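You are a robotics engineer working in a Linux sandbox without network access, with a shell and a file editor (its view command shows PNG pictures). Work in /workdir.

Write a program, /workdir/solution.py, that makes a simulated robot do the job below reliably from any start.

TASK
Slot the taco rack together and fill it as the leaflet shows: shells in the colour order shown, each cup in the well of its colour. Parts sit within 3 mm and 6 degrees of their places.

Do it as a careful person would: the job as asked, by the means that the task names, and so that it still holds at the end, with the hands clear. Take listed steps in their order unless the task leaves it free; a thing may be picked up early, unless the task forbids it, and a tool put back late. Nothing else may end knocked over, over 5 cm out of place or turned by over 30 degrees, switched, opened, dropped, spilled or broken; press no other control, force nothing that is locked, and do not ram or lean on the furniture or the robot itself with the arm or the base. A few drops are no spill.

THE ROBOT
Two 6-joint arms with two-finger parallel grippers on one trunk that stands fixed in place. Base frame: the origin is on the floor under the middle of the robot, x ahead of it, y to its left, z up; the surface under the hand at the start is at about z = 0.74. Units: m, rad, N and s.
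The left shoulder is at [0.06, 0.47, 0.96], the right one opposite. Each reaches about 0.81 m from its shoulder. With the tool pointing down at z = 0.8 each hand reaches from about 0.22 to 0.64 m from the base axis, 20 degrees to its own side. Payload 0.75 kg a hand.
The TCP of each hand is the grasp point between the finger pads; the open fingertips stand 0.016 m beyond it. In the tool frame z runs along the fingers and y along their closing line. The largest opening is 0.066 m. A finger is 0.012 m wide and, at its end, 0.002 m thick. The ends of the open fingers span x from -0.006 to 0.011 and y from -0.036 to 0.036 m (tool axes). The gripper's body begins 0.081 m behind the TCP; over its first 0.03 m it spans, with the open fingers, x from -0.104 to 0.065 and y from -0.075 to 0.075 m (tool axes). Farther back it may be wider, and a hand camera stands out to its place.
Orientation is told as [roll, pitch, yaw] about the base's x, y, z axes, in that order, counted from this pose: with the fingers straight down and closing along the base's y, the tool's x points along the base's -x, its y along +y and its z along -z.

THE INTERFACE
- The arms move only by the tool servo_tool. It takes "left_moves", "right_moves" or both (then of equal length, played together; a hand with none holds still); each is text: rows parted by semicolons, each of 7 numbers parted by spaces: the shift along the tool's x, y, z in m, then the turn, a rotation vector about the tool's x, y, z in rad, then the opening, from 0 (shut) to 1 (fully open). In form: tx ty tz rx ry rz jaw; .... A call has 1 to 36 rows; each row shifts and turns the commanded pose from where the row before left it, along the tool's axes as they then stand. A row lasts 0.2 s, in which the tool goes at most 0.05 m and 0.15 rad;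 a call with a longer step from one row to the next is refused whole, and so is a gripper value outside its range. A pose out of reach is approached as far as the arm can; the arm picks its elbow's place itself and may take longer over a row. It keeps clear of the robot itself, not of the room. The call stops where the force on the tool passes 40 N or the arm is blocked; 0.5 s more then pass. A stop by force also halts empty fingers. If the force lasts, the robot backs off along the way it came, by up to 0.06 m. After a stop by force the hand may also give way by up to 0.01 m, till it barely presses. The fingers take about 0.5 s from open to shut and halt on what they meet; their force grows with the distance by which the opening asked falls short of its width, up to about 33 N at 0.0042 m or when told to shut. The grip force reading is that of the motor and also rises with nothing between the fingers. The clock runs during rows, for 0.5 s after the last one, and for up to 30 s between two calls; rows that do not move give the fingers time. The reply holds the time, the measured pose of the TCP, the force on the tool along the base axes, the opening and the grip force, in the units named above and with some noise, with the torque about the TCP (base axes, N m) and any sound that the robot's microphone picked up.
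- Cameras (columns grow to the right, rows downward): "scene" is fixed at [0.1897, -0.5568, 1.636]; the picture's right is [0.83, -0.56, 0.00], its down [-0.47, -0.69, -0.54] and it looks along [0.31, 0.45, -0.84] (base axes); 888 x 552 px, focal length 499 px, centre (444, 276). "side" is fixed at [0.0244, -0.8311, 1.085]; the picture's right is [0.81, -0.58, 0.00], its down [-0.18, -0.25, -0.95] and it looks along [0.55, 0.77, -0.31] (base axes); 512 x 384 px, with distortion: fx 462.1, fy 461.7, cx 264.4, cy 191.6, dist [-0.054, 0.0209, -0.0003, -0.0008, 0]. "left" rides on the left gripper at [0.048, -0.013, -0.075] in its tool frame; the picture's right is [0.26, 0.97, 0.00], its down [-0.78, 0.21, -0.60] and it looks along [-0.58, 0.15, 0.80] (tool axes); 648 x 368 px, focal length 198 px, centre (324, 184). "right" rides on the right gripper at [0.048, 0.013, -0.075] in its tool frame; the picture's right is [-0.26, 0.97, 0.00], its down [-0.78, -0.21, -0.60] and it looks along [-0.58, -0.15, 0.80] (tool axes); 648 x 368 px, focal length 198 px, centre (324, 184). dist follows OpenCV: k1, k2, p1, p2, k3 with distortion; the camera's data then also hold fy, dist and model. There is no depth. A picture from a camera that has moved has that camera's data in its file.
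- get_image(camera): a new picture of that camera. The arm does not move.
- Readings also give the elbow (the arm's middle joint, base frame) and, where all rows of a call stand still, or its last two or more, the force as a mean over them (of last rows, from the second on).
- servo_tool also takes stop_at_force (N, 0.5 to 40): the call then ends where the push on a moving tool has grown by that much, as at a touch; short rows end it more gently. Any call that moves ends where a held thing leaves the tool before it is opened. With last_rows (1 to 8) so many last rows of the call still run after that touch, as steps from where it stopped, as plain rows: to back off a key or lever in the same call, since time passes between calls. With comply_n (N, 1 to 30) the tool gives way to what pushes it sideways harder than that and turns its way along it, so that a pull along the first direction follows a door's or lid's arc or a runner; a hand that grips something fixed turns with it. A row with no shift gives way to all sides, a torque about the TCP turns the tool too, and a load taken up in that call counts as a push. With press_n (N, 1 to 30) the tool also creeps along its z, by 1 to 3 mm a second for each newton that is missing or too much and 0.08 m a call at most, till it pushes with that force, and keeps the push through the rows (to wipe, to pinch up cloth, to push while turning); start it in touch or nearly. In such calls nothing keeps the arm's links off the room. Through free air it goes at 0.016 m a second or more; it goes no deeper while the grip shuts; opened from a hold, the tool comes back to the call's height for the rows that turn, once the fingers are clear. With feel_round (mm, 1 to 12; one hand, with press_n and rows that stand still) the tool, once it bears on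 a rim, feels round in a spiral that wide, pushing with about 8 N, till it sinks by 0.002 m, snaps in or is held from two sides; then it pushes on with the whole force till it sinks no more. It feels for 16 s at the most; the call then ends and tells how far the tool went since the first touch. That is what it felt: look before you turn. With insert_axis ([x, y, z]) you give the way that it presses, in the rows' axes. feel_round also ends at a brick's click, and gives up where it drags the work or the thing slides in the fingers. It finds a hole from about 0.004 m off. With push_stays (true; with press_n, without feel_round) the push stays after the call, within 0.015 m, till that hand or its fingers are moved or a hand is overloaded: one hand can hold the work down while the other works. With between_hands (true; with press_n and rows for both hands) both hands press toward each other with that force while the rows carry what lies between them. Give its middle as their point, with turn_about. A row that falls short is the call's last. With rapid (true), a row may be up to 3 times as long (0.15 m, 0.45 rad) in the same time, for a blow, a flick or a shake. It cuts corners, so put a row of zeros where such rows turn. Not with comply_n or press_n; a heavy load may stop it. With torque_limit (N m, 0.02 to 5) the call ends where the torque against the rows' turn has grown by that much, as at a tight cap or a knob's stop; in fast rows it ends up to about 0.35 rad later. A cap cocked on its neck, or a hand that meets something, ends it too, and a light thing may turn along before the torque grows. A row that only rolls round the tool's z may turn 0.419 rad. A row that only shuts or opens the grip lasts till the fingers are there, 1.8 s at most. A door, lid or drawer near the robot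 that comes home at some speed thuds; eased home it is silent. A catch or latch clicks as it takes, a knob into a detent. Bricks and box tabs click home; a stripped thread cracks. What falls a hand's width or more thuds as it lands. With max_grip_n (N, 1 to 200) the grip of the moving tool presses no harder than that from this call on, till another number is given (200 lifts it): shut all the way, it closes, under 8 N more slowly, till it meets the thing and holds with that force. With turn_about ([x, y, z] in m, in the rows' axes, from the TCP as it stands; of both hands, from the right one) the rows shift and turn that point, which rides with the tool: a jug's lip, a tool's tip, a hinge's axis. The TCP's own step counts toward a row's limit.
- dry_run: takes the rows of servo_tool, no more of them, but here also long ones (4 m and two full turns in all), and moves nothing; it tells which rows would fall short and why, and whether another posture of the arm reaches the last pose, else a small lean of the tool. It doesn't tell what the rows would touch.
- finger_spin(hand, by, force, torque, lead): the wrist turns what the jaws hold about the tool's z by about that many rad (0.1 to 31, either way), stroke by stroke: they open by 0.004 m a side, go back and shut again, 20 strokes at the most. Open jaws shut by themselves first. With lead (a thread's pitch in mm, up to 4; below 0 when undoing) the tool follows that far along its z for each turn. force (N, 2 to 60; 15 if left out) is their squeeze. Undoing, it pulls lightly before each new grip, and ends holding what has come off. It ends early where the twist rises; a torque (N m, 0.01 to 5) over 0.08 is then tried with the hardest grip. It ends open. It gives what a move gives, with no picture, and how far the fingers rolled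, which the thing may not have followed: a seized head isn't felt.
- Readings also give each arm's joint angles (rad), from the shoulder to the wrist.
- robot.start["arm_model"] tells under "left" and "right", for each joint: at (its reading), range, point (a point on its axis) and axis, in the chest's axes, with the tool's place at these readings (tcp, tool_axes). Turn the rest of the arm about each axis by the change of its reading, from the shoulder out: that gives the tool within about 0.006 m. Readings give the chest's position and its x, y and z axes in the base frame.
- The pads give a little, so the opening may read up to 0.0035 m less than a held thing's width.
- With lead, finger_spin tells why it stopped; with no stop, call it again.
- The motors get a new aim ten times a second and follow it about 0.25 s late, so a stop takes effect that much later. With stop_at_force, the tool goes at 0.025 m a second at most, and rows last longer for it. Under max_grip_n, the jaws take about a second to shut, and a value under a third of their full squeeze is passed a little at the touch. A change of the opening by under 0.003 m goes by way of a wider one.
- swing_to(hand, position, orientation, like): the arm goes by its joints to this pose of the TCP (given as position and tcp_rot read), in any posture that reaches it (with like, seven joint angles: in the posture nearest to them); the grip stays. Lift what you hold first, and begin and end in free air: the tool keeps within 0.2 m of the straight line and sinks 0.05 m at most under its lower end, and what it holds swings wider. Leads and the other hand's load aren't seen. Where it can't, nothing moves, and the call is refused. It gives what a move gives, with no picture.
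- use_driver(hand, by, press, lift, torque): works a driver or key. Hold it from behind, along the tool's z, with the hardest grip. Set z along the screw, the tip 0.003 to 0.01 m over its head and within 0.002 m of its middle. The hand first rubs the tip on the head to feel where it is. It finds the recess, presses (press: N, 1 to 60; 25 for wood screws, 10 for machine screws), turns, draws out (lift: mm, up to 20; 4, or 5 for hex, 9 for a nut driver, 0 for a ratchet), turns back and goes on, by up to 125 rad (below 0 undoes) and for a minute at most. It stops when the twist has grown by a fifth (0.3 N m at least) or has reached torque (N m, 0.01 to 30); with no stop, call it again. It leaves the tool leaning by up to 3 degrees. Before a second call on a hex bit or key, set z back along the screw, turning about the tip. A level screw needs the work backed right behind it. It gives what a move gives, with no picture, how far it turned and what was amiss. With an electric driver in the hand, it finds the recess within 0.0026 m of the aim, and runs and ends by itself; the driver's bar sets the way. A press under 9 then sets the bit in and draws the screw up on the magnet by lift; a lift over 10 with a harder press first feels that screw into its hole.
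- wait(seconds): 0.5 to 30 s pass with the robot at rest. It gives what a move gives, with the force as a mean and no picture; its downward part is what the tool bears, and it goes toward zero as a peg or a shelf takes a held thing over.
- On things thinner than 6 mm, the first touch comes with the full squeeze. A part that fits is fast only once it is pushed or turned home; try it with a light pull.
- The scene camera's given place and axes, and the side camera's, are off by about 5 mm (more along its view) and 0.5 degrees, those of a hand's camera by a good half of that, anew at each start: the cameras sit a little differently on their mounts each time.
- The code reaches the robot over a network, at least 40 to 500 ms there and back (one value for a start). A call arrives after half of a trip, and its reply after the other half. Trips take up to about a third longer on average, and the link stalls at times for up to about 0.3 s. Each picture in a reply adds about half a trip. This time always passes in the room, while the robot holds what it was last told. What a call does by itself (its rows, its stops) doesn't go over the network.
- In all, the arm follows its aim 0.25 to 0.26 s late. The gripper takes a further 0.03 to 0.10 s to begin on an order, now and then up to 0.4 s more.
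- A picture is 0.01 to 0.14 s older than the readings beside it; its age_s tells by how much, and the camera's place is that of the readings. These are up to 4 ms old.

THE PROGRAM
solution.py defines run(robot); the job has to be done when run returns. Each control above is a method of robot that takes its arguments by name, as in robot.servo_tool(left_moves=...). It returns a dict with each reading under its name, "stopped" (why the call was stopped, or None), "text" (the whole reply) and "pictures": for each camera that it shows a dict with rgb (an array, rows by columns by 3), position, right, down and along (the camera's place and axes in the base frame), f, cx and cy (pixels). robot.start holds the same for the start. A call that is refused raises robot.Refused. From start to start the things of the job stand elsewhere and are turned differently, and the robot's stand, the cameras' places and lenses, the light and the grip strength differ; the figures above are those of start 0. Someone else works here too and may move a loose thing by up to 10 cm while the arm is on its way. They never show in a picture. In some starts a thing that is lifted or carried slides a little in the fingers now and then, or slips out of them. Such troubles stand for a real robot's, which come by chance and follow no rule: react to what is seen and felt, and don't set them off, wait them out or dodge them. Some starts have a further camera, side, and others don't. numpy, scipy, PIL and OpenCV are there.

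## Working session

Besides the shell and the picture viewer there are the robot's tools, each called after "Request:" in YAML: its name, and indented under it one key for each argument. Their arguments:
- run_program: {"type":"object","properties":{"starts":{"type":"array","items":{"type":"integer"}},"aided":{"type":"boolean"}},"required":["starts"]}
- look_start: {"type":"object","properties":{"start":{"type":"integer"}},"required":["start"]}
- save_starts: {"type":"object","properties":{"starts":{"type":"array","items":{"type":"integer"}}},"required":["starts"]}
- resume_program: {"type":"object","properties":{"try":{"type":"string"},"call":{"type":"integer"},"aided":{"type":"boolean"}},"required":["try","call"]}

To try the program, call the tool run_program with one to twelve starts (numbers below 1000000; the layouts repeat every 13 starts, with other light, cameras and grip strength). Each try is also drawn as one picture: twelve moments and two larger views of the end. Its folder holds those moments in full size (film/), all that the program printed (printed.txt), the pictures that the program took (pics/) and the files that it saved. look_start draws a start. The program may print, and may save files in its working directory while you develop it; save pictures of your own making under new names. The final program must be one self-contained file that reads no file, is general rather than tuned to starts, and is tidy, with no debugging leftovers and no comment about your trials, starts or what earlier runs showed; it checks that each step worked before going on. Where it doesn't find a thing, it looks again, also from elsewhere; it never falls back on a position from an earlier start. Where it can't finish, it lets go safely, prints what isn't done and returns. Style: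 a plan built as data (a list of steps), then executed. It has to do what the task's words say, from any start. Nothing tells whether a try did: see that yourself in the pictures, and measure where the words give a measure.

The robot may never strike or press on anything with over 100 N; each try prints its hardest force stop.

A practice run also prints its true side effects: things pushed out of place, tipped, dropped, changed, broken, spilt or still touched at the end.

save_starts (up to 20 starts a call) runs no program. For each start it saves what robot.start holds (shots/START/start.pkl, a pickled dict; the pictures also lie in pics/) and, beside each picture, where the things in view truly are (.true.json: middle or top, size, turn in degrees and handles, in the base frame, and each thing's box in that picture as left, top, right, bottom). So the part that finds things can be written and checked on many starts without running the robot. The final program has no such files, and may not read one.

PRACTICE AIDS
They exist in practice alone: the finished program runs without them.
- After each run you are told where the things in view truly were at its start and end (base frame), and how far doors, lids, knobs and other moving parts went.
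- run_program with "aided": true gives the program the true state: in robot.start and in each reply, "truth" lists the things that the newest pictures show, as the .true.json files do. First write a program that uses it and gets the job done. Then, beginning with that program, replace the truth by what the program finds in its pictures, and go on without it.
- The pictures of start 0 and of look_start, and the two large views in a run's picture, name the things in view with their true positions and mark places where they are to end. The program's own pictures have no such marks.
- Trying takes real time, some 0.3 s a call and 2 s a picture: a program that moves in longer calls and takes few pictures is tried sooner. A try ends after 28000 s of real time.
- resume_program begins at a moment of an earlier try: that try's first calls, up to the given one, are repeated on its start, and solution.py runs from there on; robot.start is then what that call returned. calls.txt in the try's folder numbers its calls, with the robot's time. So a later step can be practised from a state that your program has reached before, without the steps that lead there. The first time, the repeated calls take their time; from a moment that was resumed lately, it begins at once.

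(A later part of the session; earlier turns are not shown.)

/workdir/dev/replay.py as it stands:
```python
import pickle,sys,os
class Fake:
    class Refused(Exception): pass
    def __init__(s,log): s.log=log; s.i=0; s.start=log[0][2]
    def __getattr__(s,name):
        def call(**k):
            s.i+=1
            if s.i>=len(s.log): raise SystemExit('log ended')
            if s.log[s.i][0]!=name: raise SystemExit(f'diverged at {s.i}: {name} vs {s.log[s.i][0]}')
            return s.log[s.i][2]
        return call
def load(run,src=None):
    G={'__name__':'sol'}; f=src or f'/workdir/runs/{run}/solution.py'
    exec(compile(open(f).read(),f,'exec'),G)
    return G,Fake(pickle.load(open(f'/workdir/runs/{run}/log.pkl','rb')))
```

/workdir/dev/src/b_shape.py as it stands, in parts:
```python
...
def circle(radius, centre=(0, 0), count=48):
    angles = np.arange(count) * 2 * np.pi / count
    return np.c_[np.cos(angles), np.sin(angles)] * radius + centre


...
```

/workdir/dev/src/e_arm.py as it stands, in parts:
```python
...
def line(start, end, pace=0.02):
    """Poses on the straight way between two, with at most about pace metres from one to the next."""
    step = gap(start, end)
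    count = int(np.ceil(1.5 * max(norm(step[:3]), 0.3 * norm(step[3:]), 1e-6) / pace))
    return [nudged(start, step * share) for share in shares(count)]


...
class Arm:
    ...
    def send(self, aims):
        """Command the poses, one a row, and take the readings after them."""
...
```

View /workdir/dev/v/a.png

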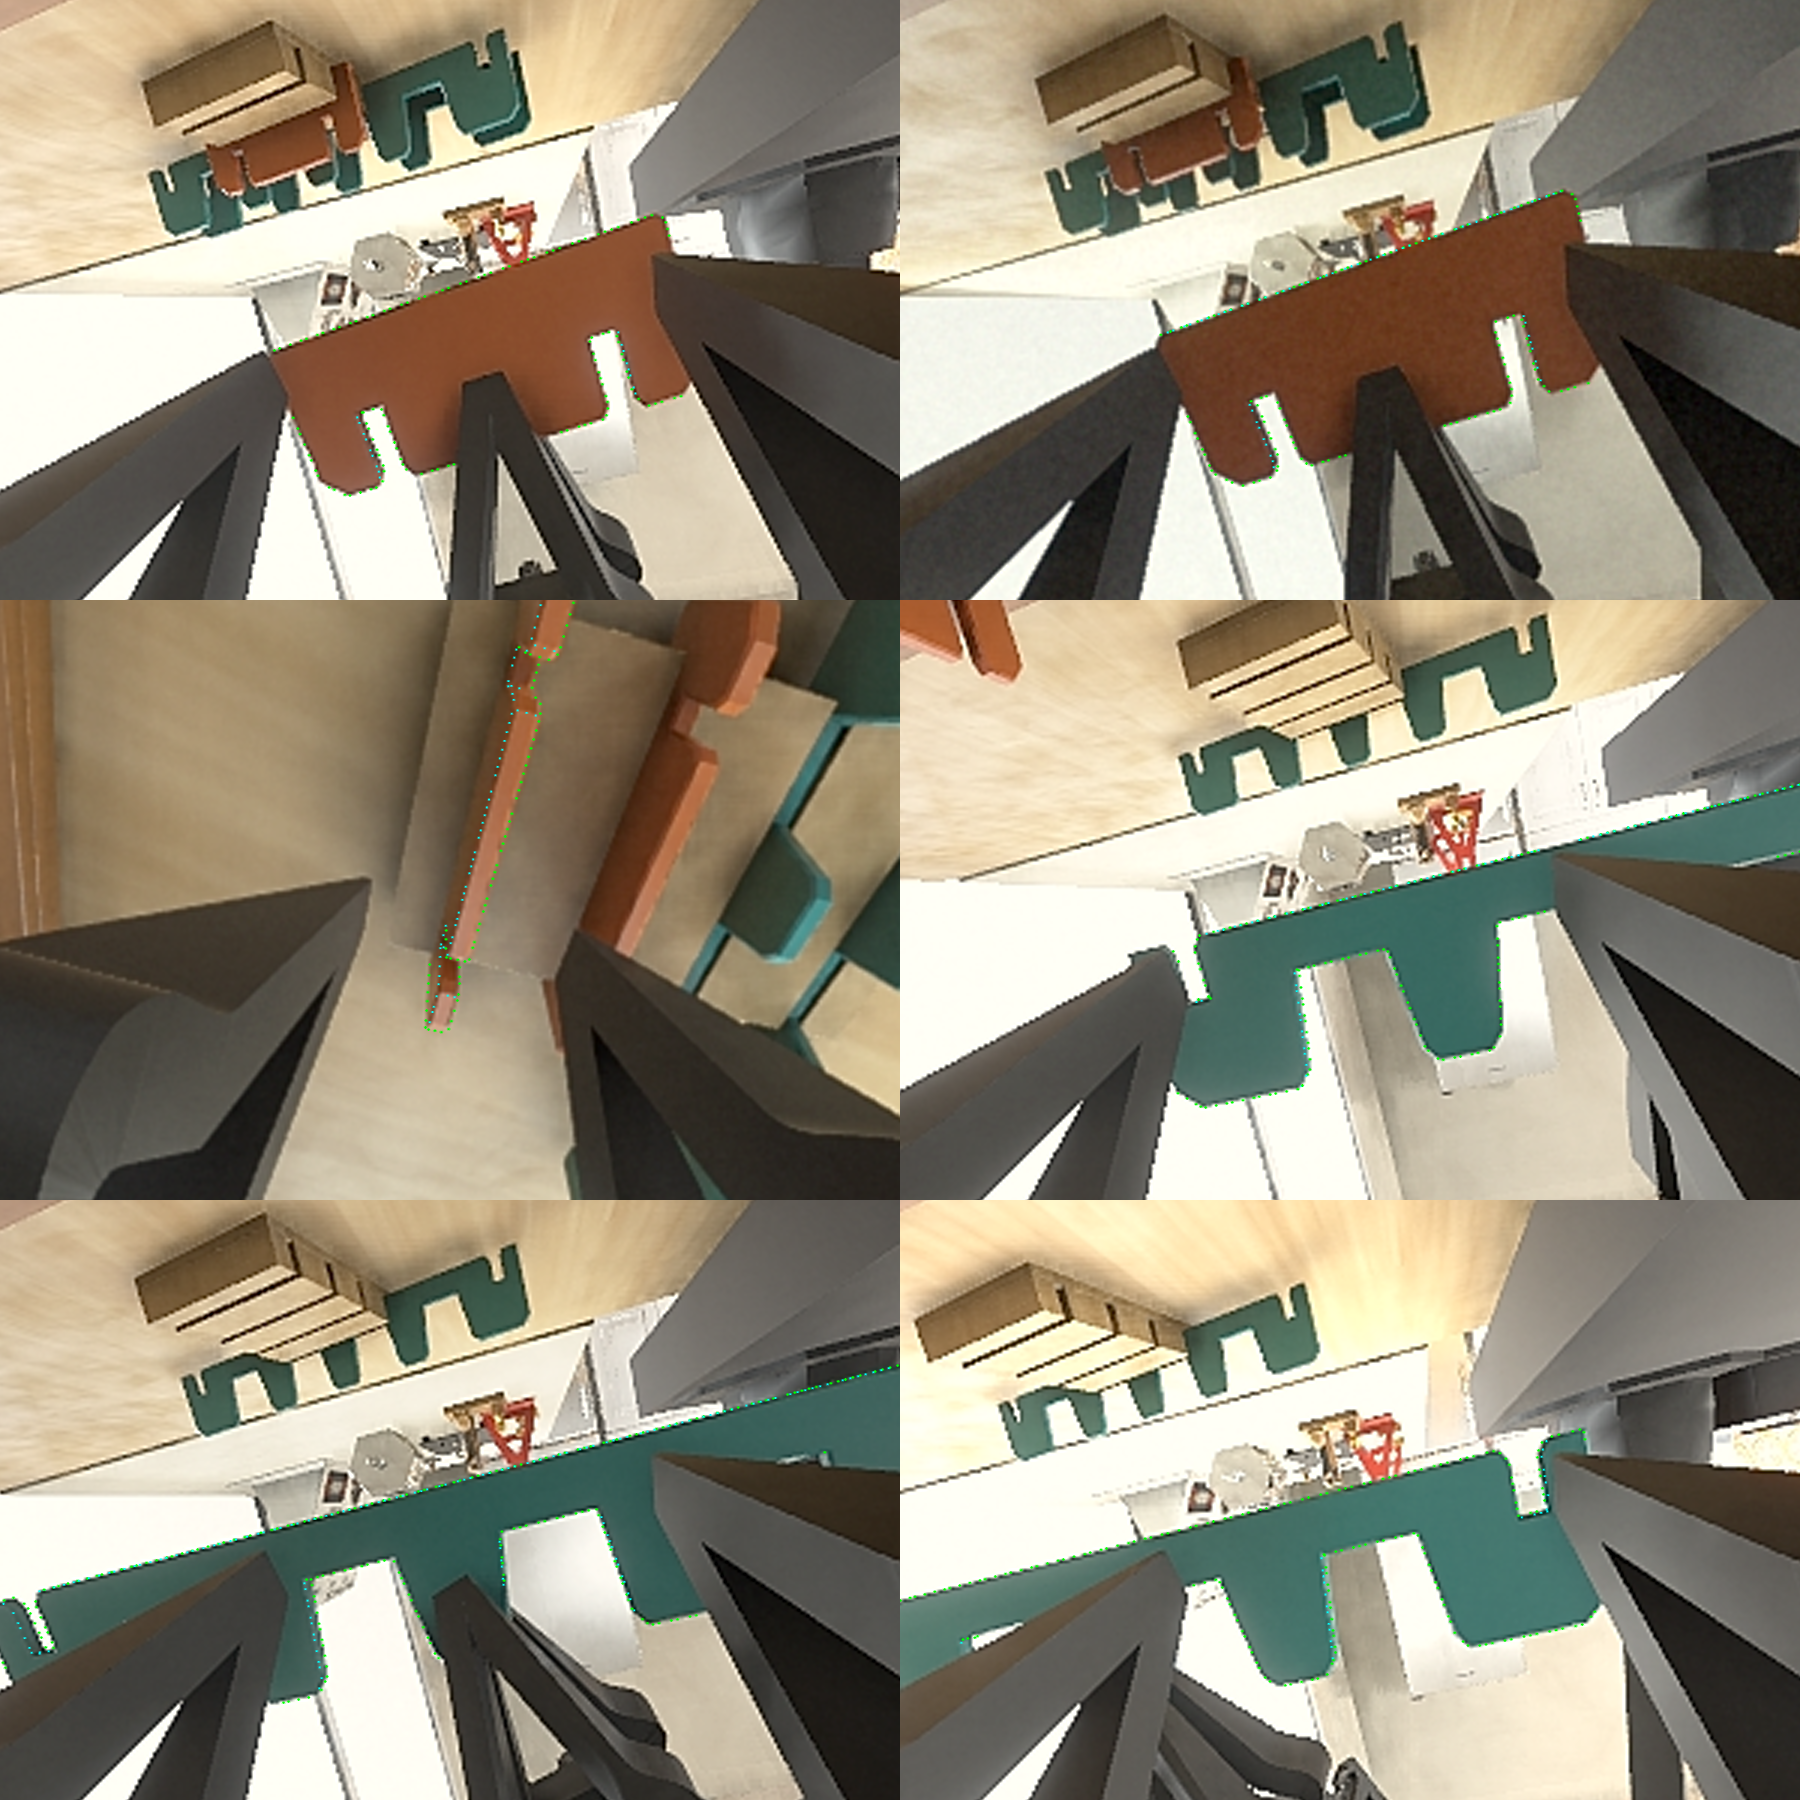

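```bash
cd /workdir && grep -v "view\|down\|wiggle\|settle" runs/007_start20/notes.txt | cut -c1-140 | sed -n 3,24p; cat > dev/t10.py <<'E'
import sys; sys.path.insert(0,'dev')
from replay import *
import numpy as np
runs=sys.argv[1:]
out={}
for run in runs:
    G,rb=load(run); V=[]; send=G['Arm'].send
    def sd(self,aims):
        q0=self.joints.copy(); learn=sys._getframe(1).f_locals.get('learn',False); send(self,aims)
        V.append(dict(i=rb.i,side=self.side,q0=q0,aims=np.array([G['joints_for'](self.side,a) for a in aims]),q=self.joints.copy(),learn=learn,t=rb.log[rb.i][2]['clock'],F=self.force))
    G['Arm'].send=sd
    try: G['main'](G['Spy'](rb))
    except SystemExit as e: print(e)
    out[run]=V
pickle.dump(out,open('dev/moves.pkl','wb'))
E
python3 dev/t10.py 007_start7 007_start20; python3 - <<'E'
import pickle,numpy as np,cv2
D=pickle.load(open('/workdir/dev/moves.pkl','rb'))
W=np.full((4*330,3*560,3),255,np.uint8)
for r,(run,V) in enumerate(D.items()):
  for j in range(6):
    ox,oy=(j%3)*560+40,(r*2+j//3)*330+165
    for y in range(-30,31,10): cv2.line(W,(ox,oy-y*5),(ox+500,oy-y*5),(220,220,220) if y else (0,0,0)); cv2.putText(W,str(y),(ox-30,oy-y*5),0,.4,(0,0,0))
    cv2.putText(W,f'{run} j{j}',(ox,oy-150),0,.5,(0,0,0))
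    for v in V:
        if not v['learn'] or v['side']!='left' or len(v['aims'])<4: continue
        a=v['aims'][:,j]; way=np.sign(a[-2]-a[-1])
        if way==0: continue
        moved=(v['q'][j]-v['q0'][j])*way
        x=ox+int(v['i']*2); y=oy-int((a[-2]-v['q'][j])*5e3); col=(0,0,255) if way>0 else (255,0,0)
        if len(a)>4: cv2.circle(W,(x,y),4,col,-1)
        elif moved>0.0007: cv2.circle(W,(x,y),4,col,1)
        else: cv2.drawMarker(W,(x,y),col,1,6)
cv2.imwrite('/workdir/dev/v/a.png',W)
E
```

```text
[35] offsets [ 11.27  -9.95  13.52 -28.37  36.96  82.07] [ -4.71 -15.1   16.94  37.87  14.12  44.1 ] [1.06 0.28 1.6  0.86 1.2  1.22 1.01 1.2
[39]   loc sup 0.771 74 mm [-7.84  3.26  0.04] deg [-0.03 -0.01  0.71]
[41] at grip mm [-0.39 -0.21  0.14] deg [-0.13  0.1   0.09]
[42]   loc sup 0.664 75 mm [0.28 0.05 0.2 ] deg [ 0.04  0.07 -0.06]
[46] at grip mm [-1.12  0.1  -1.22] deg [0.09 0.21 0.1 ]
[47] shut 0.004 mm [-0.71 -0.29 -1.24] deg [0.01 0.07 0.1 ]
[50]   hand lifted 0.325 27 mm [3.22 1.66 4.59] deg [ 3.14  5.27 -0.93]
[52] face-on 0
[57]   hand  0.452 33 mm [ 8.82 -1.79 -3.03] deg [-3.69 -3.48  1.25]
[57]   loc sup 0.927 243 mm [-0.28  0.95  0.9 ] deg [ 0.05 -0.16  0.13]
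[63]   hand  0.527 39 mm [ 1.13 -0.43 -1.32] deg [-0.82  0.96  0.09]
[63]   loc sup 0.935 303 mm [ 0.32 -0.83  0.17] deg [-0.01  0.03 -0.07]
[76]   hand pressed 0.697 46 mm [ 6.49 -0.15  1.89] deg [-0.28  1.9  -0.02]
[84]   hand end 0.610 50 mm [-6.32  0.    2.56] deg [-0.15 -1.51 -0.46]
[89]   loc sup 0.976 442 mm [-0.26 -0.16 -0.31] deg [ 0.04 -0.   -0.  ]
[89]   loc sup 0.813 61 mm [-5.46  1.78 -4.68] deg [-1.05 -2.06 -1.36]
[89] [('taco board', [0.43, 0.017, 0.749], 6.0, 0), ('cross foot', [0.432, 0.232, 0.767], -78.0, 0), ('notched rail', [0.417, 0.301, 0.768],
[94]   loc sup 0.435 37 mm [-1.96  1.27  0.02] deg [-0.12 -0.02  0.45]
[97] at grip mm [-0.37  0.08 -0.24] deg [0.06 0.16 0.13]
[98]   loc sup 0.358 38 mm [-0.15  0.26 -0.1 ] deg [-0.01 -0.02 -0.04]
[98] at grip mm [-0.15 -0.15 -0.14] deg [0.07 0.18 0.17]
[99] shut 0.004 mm [0.55 0.16 0.17] deg [0.06 0.06 0.25]
```

View /workdir/dev/v/a.png

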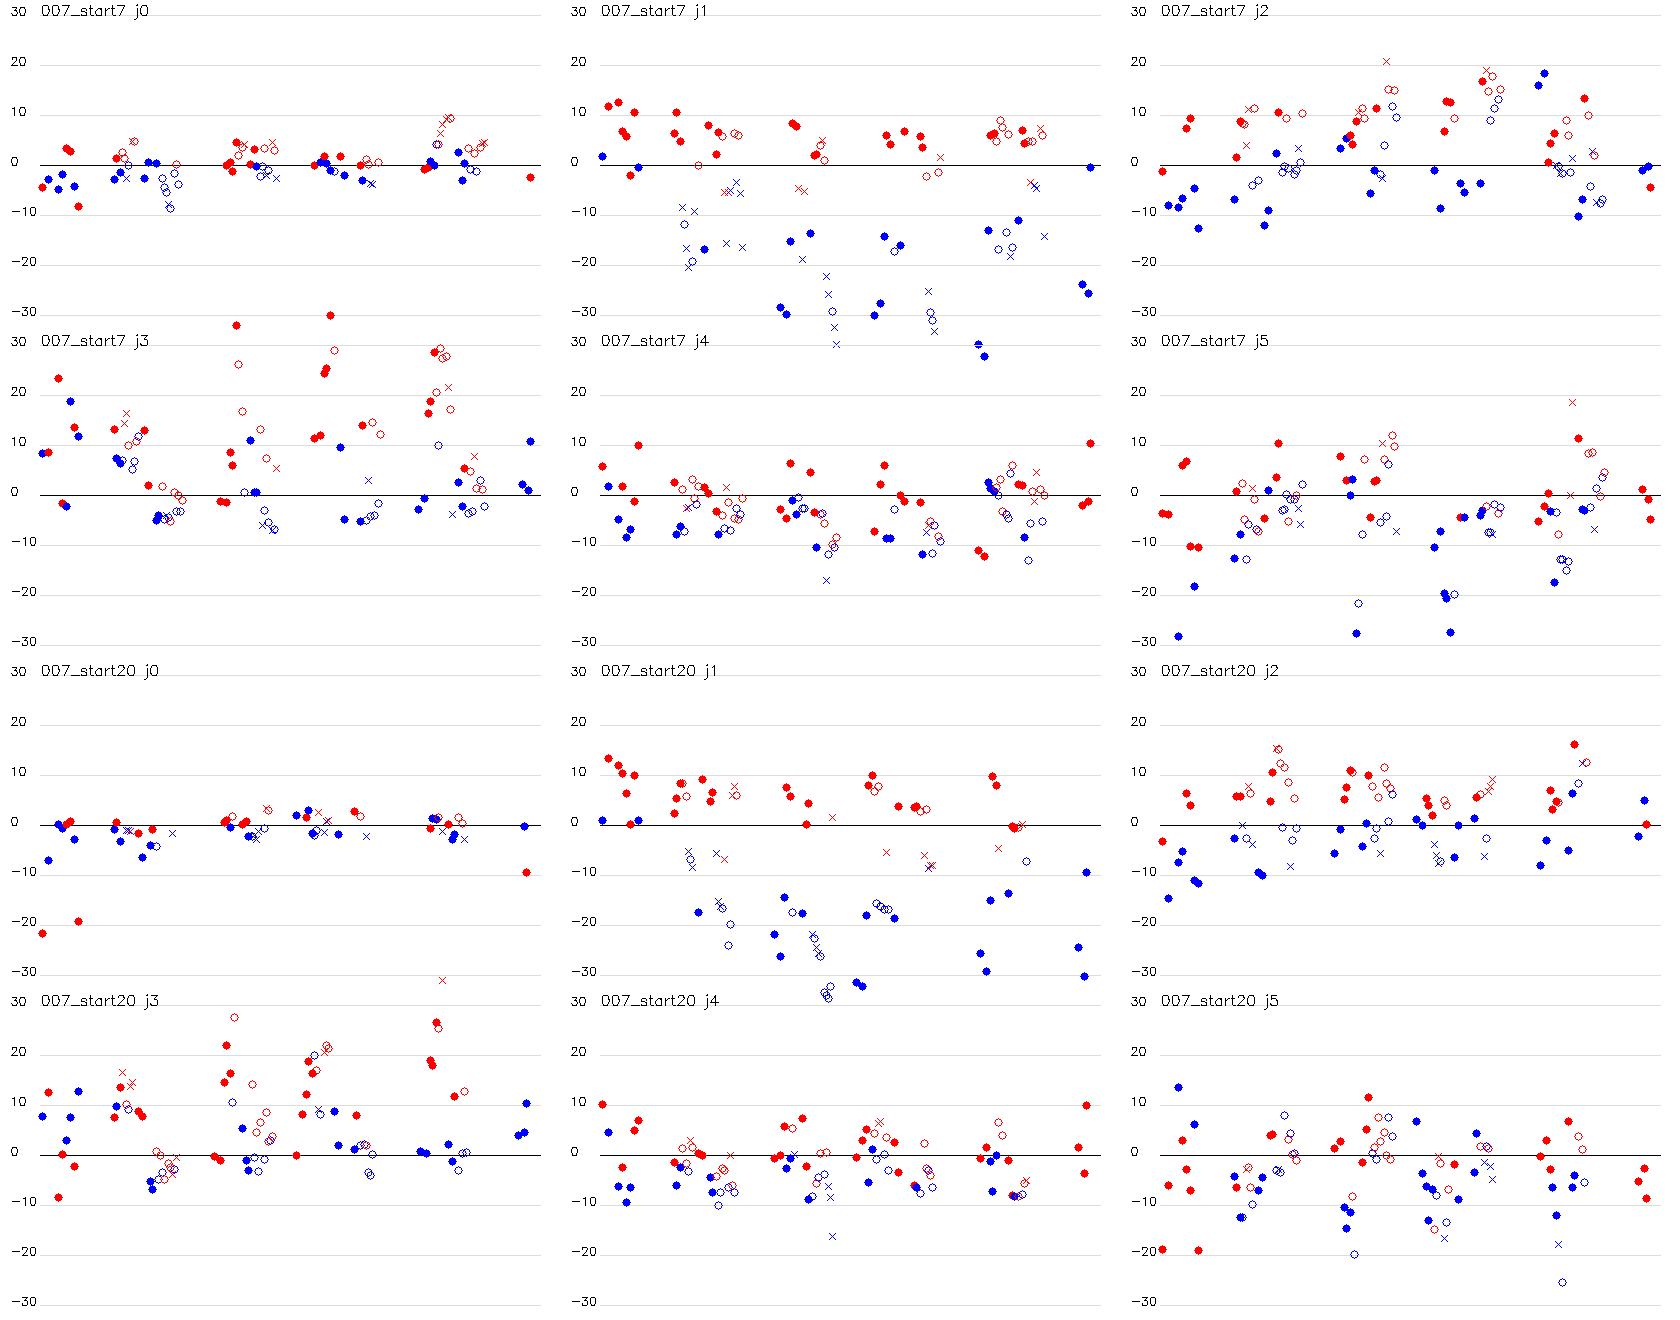

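```bash
cd /workdir; ls -la . dev dev/src runs; wc -l dev/src/*.py dev/*.py
```

```text
.:
total 72
drwxr-xr-x  7 agent agent  4096 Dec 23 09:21 .
drwxr-xr-x 22 root  root   4096 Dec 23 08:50 ..
drwxr-xr-x  4 agent agent  4096 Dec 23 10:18 dev
drwxr-xr-x  2 agent agent  4096 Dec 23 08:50 pics
drwxr-xr-x 11 agent agent  4096 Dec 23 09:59 runs
drwxr-xr-x 35 agent agent  4096 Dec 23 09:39 shots
-rw-r--r--  1 agent agent 41315 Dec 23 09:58 solution.py
drwxr-xr-x  3 agent agent  4096 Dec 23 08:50 start0

dev:
total 150368
drwxr-xr-x 4 agent agent     4096 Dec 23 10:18 .
drwxr-xr-x 7 agent agent     4096 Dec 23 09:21 ..
-rw-r--r-- 1 agent agent     2001 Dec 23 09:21 base.py
-rw-r--r-- 1 agent agent     4415 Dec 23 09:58 e1.py
-rw-r--r-- 1 agent agent     2901 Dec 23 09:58 e_common.py
-rw-r--r-- 1 agent agent 81602235 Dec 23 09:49 fingerpics.pkl
-rw-r--r-- 1 agent agent    64452 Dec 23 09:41 fits.pkl
-rw-r--r-- 1 agent agent    79231 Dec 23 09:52 fits2.pkl
-rw-r--r-- 1 agent agent     1436 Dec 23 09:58 hook.py
-rw-r--r-- 1 agent agent      866 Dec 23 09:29 kin.py
-rw-r--r-- 1 agent agent     2850 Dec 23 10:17 lib.py
-rw-r--r-- 1 agent agent      816 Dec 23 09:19 mont.py
-rw-r--r-- 1 agent agent     5953 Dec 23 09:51 mounts.pkl
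-rw-r--r-- 1 agent agent   254727 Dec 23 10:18 moves.pkl
-rw-r--r-- 1 agent agent     1082 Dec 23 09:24 rect.py
-rw-r--r-- 1 agent agent      630 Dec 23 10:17 replay.py
drwxr-xr-x 2 agent agent     4096 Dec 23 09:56 src
-rw-r--r-- 1 agent agent     1578 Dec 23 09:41 t1.py
-rw-r--r-- 1 agent agent      621 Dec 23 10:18 t10.py
-rw-r--r-- 1 agent agent      766 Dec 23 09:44 t2.py
-rw-r--r-- 1 agent agent      739 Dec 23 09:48 t3.py
-rw-r--r-- 1 agent agent     1582 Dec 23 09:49 t4.py
-rw-r--r-- 1 agent agent     4769 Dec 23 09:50 t5.py
-rw-r--r-- 1 agent agent     2411 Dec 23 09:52 t6.py
-rw-r--r-- 1 agent agent     1037 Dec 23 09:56 t7.py
-rw-r--r-- 1 agent agent      814 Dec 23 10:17 t8.py
-rw-r--r-- 1 agent agent     1583 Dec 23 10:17 t9.py
drwxr-xr-x 2 agent agent     4096 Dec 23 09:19 v
-rw-r--r-- 1 agent agent 71855672 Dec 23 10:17 v7.pkl

dev/src:
total 48
drwxr-xr-x 2 agent agent  4096 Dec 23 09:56 .
drwxr-xr-x 4 agent agent  4096 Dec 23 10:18 ..
-rw-r--r-- 1 agent agent  2370 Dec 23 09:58 a_geo.py
-rw-r--r-- 1 agent agent  4875 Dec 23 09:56 b_shape.py
-rw-r--r-- 1 agent agent  3320 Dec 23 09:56 c_kit.py
-rw-r--r-- 1 agent agent 11670 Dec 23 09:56 d_vision.py
-rw-r--r-- 1 agent agent 10328 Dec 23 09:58 e_arm.py

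runs:
total 44
drwxr-xr-x 11 agent agent 4096 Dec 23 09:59 .
drwxr-xr-x  7 agent agent 4096 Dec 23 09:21 ..
drwxr-xr-x  3 agent agent 4096 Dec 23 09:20 002_start7
drwxr-xr-x  4 agent agent 4096 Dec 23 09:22 003_start7
drwxr-xr-x  4 agent agent 4096 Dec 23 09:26 004_start6
drwxr-xr-x  4 agent agent 4096 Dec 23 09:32 005_start19
drwxr-xr-x  4 agent agent 4096 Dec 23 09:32 005_start20
drwxr-xr-x  4 agent agent 4096 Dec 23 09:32 005_start5
drwxr-xr-x  4 agent agent 4096 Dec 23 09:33 005_start7
drwxr-xr-x  4 agent agent 4096 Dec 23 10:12 007_start20
drwxr-xr-x  4 agent agent 4096 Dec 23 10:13 007_start7
   93 dev/src/a_geo.py
   99 dev/src/b_shape.py
   77 dev/src/c_kit.py
  214 dev/src/d_vision.py
  227 dev/src/e_arm.py
   37 dev/base.py
   67 dev/e1.py
   57 dev/e_common.py
   52 dev/hook.py
   15 dev/kin.py
   48 dev/lib.py
   17 dev/mont.py
   19 dev/rect.py
   15 dev/replay.py
   24 dev/t1.py
   15 dev/t10.py
   15 dev/t2.py
   12 dev/t3.py
   27 dev/t4.py
   72 dev/t5.py
   44 dev/t6.py
   17 dev/t7.py
   14 dev/t8.py
   27 dev/t9.py
 1304 total
```

```bash
cd /workdir/dev; cat src/a_geo.py src/b_shape.py src/c_kit.py
```

```text
import itertools
from collections import namedtuple

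import cv2
import numpy as np
from scipy.optimize import least_squares

# ---------------------------------------------------------------- geometry

X, Y, Z = np.eye(3)
MM = 1e-3
DEG = np.pi / 180


def turn(vector):
    """The rotation matrix of a rotation vector."""
    return cv2.Rodrigues(np.asarray(vector, float))[0]


def turn_of(rotation):
    """The rotation vector of a rotation matrix."""
    axis = (rotation - rotation.T)[[2, 0, 1], [1, 2, 0]] / 2
    sine, cosine = np.linalg.norm(axis), (np.trace(rotation) - 1) / 2
    if cosine < -0.9:
        return cv2.Rodrigues(rotation)[0].ravel()
    return axis * np.arctan2(sine, cosine) / max(sine, 1e-12)


def frame(position=(0, 0, 0), rotation=None):
    pose = np.eye(4)
    pose[:3, 3] = position
    if rotation is not None:
        pose[:3, :3] = rotation
    return pose


def flat(x, y, z, yaw):
    return frame((x, y, z), turn(Z * yaw))


def inverse(pose):
    return frame(-pose[:3, :3].T @ pose[:3, 3], pose[:3, :3].T)


def carry(pose, points):
    return np.asarray(points) @ pose[:3, :3].T + pose[:3, 3]


def nudged(pose, step):
    """The pose shifted by step[:3] and turned by step[3:] about its own origin, in world axes."""
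    return frame(pose[:3, 3] + step[:3], turn(step[3:]) @ pose[:3, :3])


def raised(pose, height):
    return frame(Z * height) @ pose


def gap(start, end):
    """The step that nudges start onto end."""
    return np.r_[end[:3, 3] - start[:3, 3], turn_of(end[:3, :3] @ start[:3, :3].T)]


def between(start, end, share):
    return nudged(start, gap(start, end) * share)


def yaw_of(pose):
    return np.arctan2(pose[1, 0], pose[0, 0])


def lean_of(pose):
    return np.arccos(np.clip(pose[2, 2], -1, 1))


def wrap(angle, period=2 * np.pi):
    return (angle + period / 2) % period - period / 2


def unit(vectors):
    return vectors / np.maximum(np.linalg.norm(vectors, axis=-1, keepdims=True), 1e-12)


def norm(vector):
    return float(np.linalg.norm(vector))


def freedom(body, pivot, sizes):
    """Steps of a body (as columns) that come of shifts and turns of given sizes in the pivot's frame."""
    axes = pivot[:3, :3]
    steps = np.zeros((6, 6))
    steps[:3, :3] = steps[3:, 3:] = axes
    steps[:3, 3:] = np.cross(axes.T, body[:3, 3] - pivot[:3, 3]).T
    return steps * np.asarray(sizes)


# ---------------------------------------------------------------- shapes

class Shape:
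    """A solid as polygons, with marks spaced along the edges that a camera can make out.

    A mark holds a point, the edge's direction, the normals of the faces on its two sides,
    the way out of its colour, and whether it shows even where it is no silhouette.
    """

    def __init__(self, faces, tone=None, lines=(), spacing=1.5 * MM, creases=True):
        faces = [np.asarray(face, float) for face in faces]
        normals = [unit(np.cross(face, np.roll(face, -1, 0)).sum(0)) for face in faces]
        self.corners = np.unique(np.vstack(faces or [np.zeros(3)]).round(6), axis=0)
        self.triangles = np.array([face[[0, i, i + 1]] for face in faces for i in range(1, len(face) - 1)])
        self.fans = np.array([len(face) - 2 for face in faces])
        self.normals = np.array(normals)
        self.radius = np.linalg.norm(self.corners, axis=1).max()
        sides = {}
        for face, normal in zip(faces, normals):
            for a, b in zip(face, np.roll(face, -1, 0)):
                key = tuple(sorted((tuple(a.round(6)), tuple(b.round(6)))))
                sides.setdefault(key, []).append(normal)
        edges = [(a, b, n[0], n[1], unit(n[0] + n[1]), creases and n[0] @ n[1] < 0.5, tone, False)
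                 for (a, b), n in sides.items() if tone and len(n) == 2 and n[0] @ n[1] < 0.99999]
        edges += [(a, b, normal, normal, out, True, colour, True) for a, b, normal, out, colour in lines]
        marks = []
        for a, b, *rest in edges:
            a, b = np.array(a), np.array(b)
            count = max(1, int(round(norm(b - a) / spacing)))
            marks += [(a + (b - a) * (i + 0.5) / count, (b - a) / count, *rest) for i in range(count)]
        columns = [np.array(column) for column in zip(*marks)] or [np.zeros((0, 3))] * 5 + [np.zeros(0, bool)] * 3
        self.point, self.along, self.left, self.right, self.out, self.crease, self.tone, self.painted = columns


def prism(outline, low, high, axes=(X, Y, Z)):
    """The faces of an anticlockwise outline drawn out along the third axis."""
    under, over = (np.c_[outline, np.full(len(outline), level)] @ np.array(axes) for level in (low, high))
    walls = [[under[i - 1], under[i], over[i], over[i - 1]] for i in range(len(outline))]
    return [under[::-1], over] + walls


def plate(half, tone):
    """A flat part on edge, from the right half of its outline in mm; its origin is mid-bottom."""
    outline = np.vstack([half, np.array(half)[::-1] * [-1, 1]]) * MM
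    return Shape(prism(outline, -PLATE / 2, PLATE / 2, (X, Z, -Y)), tone)


def skin(rings):
    """The faces that join rings of points, each anticlockwise seen from the next."""
    faces = [[a[i - 1], a[i], b[i], b[i - 1]] for a, b in zip(rings, rings[1:]) for i in range(len(a))]
    return faces + [rings[0][::-1], rings[-1]]


def circle(radius, centre=(0, 0), count=48):
    angles = np.arange(count) * 2 * np.pi / count
    return np.c_[np.cos(angles), np.sin(angles)] * radius + centre


def oblong(length, width, centre=(0, 0)):
    return np.array([(1, -1), (1, 1), (-1, 1), (-1, -1)]) * (length / 2, width / 2) + centre


def at_height(outline, height):
    return np.c_[outline, np.full(len(outline), height)]


def drawn(outline, height, tone):
    """The lines round a level patch of one colour."""
    points = at_height(outline, height)
    return [(a, b, Z, unit(np.cross(b - a, Z)), tone) for a, b in zip(points, np.roll(points, -1, 0))]


def hidden(eye, points, bodies, slack=1.2 * MM):
    """Which points lie behind one of the bodies, given as (shape, pose), seen from the eye."""
    rays = points - eye
    lengths = np.linalg.norm(rays, axis=1)
    rays = rays / lengths[:, None]
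    covered = np.zeros(len(points), bool)
    for shape, pose in bodies:
        centre = pose[:3, 3] - eye
        near = np.flatnonzero(~covered & (centre @ centre - (rays @ centre) ** 2 < shape.radius ** 2))
        if not len(near):
            continue
        local_eye = carry(inverse(pose), eye)
        firsts = np.cumsum(shape.fans) - shape.fans
        depths = ((shape.triangles[firsts, 0] - local_eye) * shape.normals).sum(1)
        front = depths < 0
        if not front.any():
            continue
        local = rays[near] @ pose[:3, :3]
        corners = shape.triangles[np.repeat(front, shape.fans)] - local_eye
        signs = [local @ np.cross(corners[:, i - 1], corners[:, i]).T > 0 for i in range(3)]
        inside = ((signs[0] == signs[1]) & (signs[1] == signs[2])).astype(np.uint8)
        inside = np.add.reduceat(inside, np.cumsum(shape.fans[front]) - shape.fans[front], axis=1) % 2 == 1
        slopes = np.minimum(local @ shape.normals[front].T, -1e-9)
        covered[near] = (inside & (depths[front] / slopes < lengths[near, None] - slack)).any(1)
    return covered


# ---------------------------------------------------------------- the kit, measured in m or mm

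TABLE = 0.74
PLATE = 5 * MM
BOARD_SIZE = (0.340, 0.146, 0.018)
BOARD_TOP = BOARD_SIZE[2]
SLOTS = (-0.149, 0.077)
SLOT_SIZE = (6 * MM, 0.102)
WELLS = {'red': (0.1285, 0.035), 'green': (0.1285, -0.035)}
WELL_RADIUS = 0.024
RING_RADIUS = 0.0305


def make_board():
    length, width, _ = BOARD_SIZE
    bend = 0.010
    quarters = circle(bend, count=16)
    outline = np.vstack([np.roll(quarters, 4 - 4 * i, 0)[:5] + corner
                         for i, corner in enumerate(oblong(length - 2 * bend, width - 2 * bend))])
    lines = []
    for x in SLOTS:
        lines += drawn(oblong(*SLOT_SIZE, (x, 0)), BOARD_TOP, 'dark')
    for colour, centre in WELLS.items():
        lines += drawn(circle(RING_RADIUS, centre), BOARD_TOP, colour)
    return Shape(prism(outline, 0, BOARD_TOP), 'wood', lines, creases=False)


def make_cup(tone):
    profile = [(22, 0), (28, 36), (28, 40)]
    return Shape(skin([at_height(circle(r * MM), z * MM) for r, z in profile]), tone)


def make_shell(tone):
    rings = []
    for angle in np.linspace(0, np.pi, 25):
        x, z = -68 * np.cos(angle), 10 + 51 * np.sin(angle)
        y = 11 + 7 * np.sin(angle)
        rings.append(np.array([(x, -8, 0), (x, 8, 0), (x, y, z), (x, y - 3, z), (x, 6, 3), (x, -6, 3),
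                               (x, 3 - y, z), (x, -y, z)]) * MM)
    return Shape(skin(rings), tone, creases=False)


BOARD = make_board()
FOOT = plate([(50, 0), (50, 38), (46, 42), (33.75, 42), (33.75, 24), (27.25, 24), (27.25, 42)], 'orange')
RAIL = plate([(109.5, 0), (109.5, 14), (116.5, 14), (116.5, 0), (127, 0), (127, 40), (123, 44), (92, 44), (87, 14),
              (63, 14), (58, 44), (42, 44), (37, 14), (13, 14), (8, 44)], 'teal')
HOLDER = Shape(prism(oblong(0.080, 0.137), 0, 0.022))


def make_finger(side):
    """A finger, a little oversize, with its tip's inner edge in the plane y = 0."""
    sections = [(17, -2.5, 9.5, -0.7, 2.7), (-24, -17, 17, 2.8, 20.2), (-38, -22, 20.5, 4.3, 25),
                (-42.5, -24, 25, 4.8, 26.5), (-49, -26, 28.5, 5.3, 26.5), (-56, -28, 28, 6, 26.5),
                (-61, -28, 23, 6.3, 27), (-72, -28, 23, 6.3, 40)]
    rings = [np.array([(back, inner, z), (back, outer, z), (front, outer, z), (front, inner, z)]) * [1, side, 1] * MM
             for z, back, front, inner, outer in sections]
    return Shape(skin([ring[::side] for ring in rings]))


def make_finger_edges(side):
    """The straight edges of a finger that its hand's camera sees against the table."""
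    edges = [((-3.01, 0.26, 11.58), (-24.58, 6.23, -48.26), -X), ((9.03, 4.56, 10.41), (15.9, 19.15, -23.42), X + Y / 3),
             ((24.12, 8.71, -44.31), (23.95, 20.05, -42.66), X + Z), ((7.43, 0.01, 15.73), (-0.07, -0.2, 15.32), Z),
             ((5.98, 7.36, -55.81), (13.88, 7.56, -55.74), Z)]
    mirror = np.array([1, side, 1])
    return Shape([], lines=[(a * mirror * MM, b * mirror * MM, X - Z, out * mirror, 'grey') for a, b, out in edges],
                 spacing=0.7 * MM)


FINGERS = {side: make_finger(side) for side in (1, -1)}
FINGER_EDGES = {side: make_finger_edges(side) for side in (1, -1)}


def pair(fingers, width, tool=np.eye(4)):
    return [(shape, tool @ frame(Y * side * width / 2)) for side, shape in fingers.items()]
```

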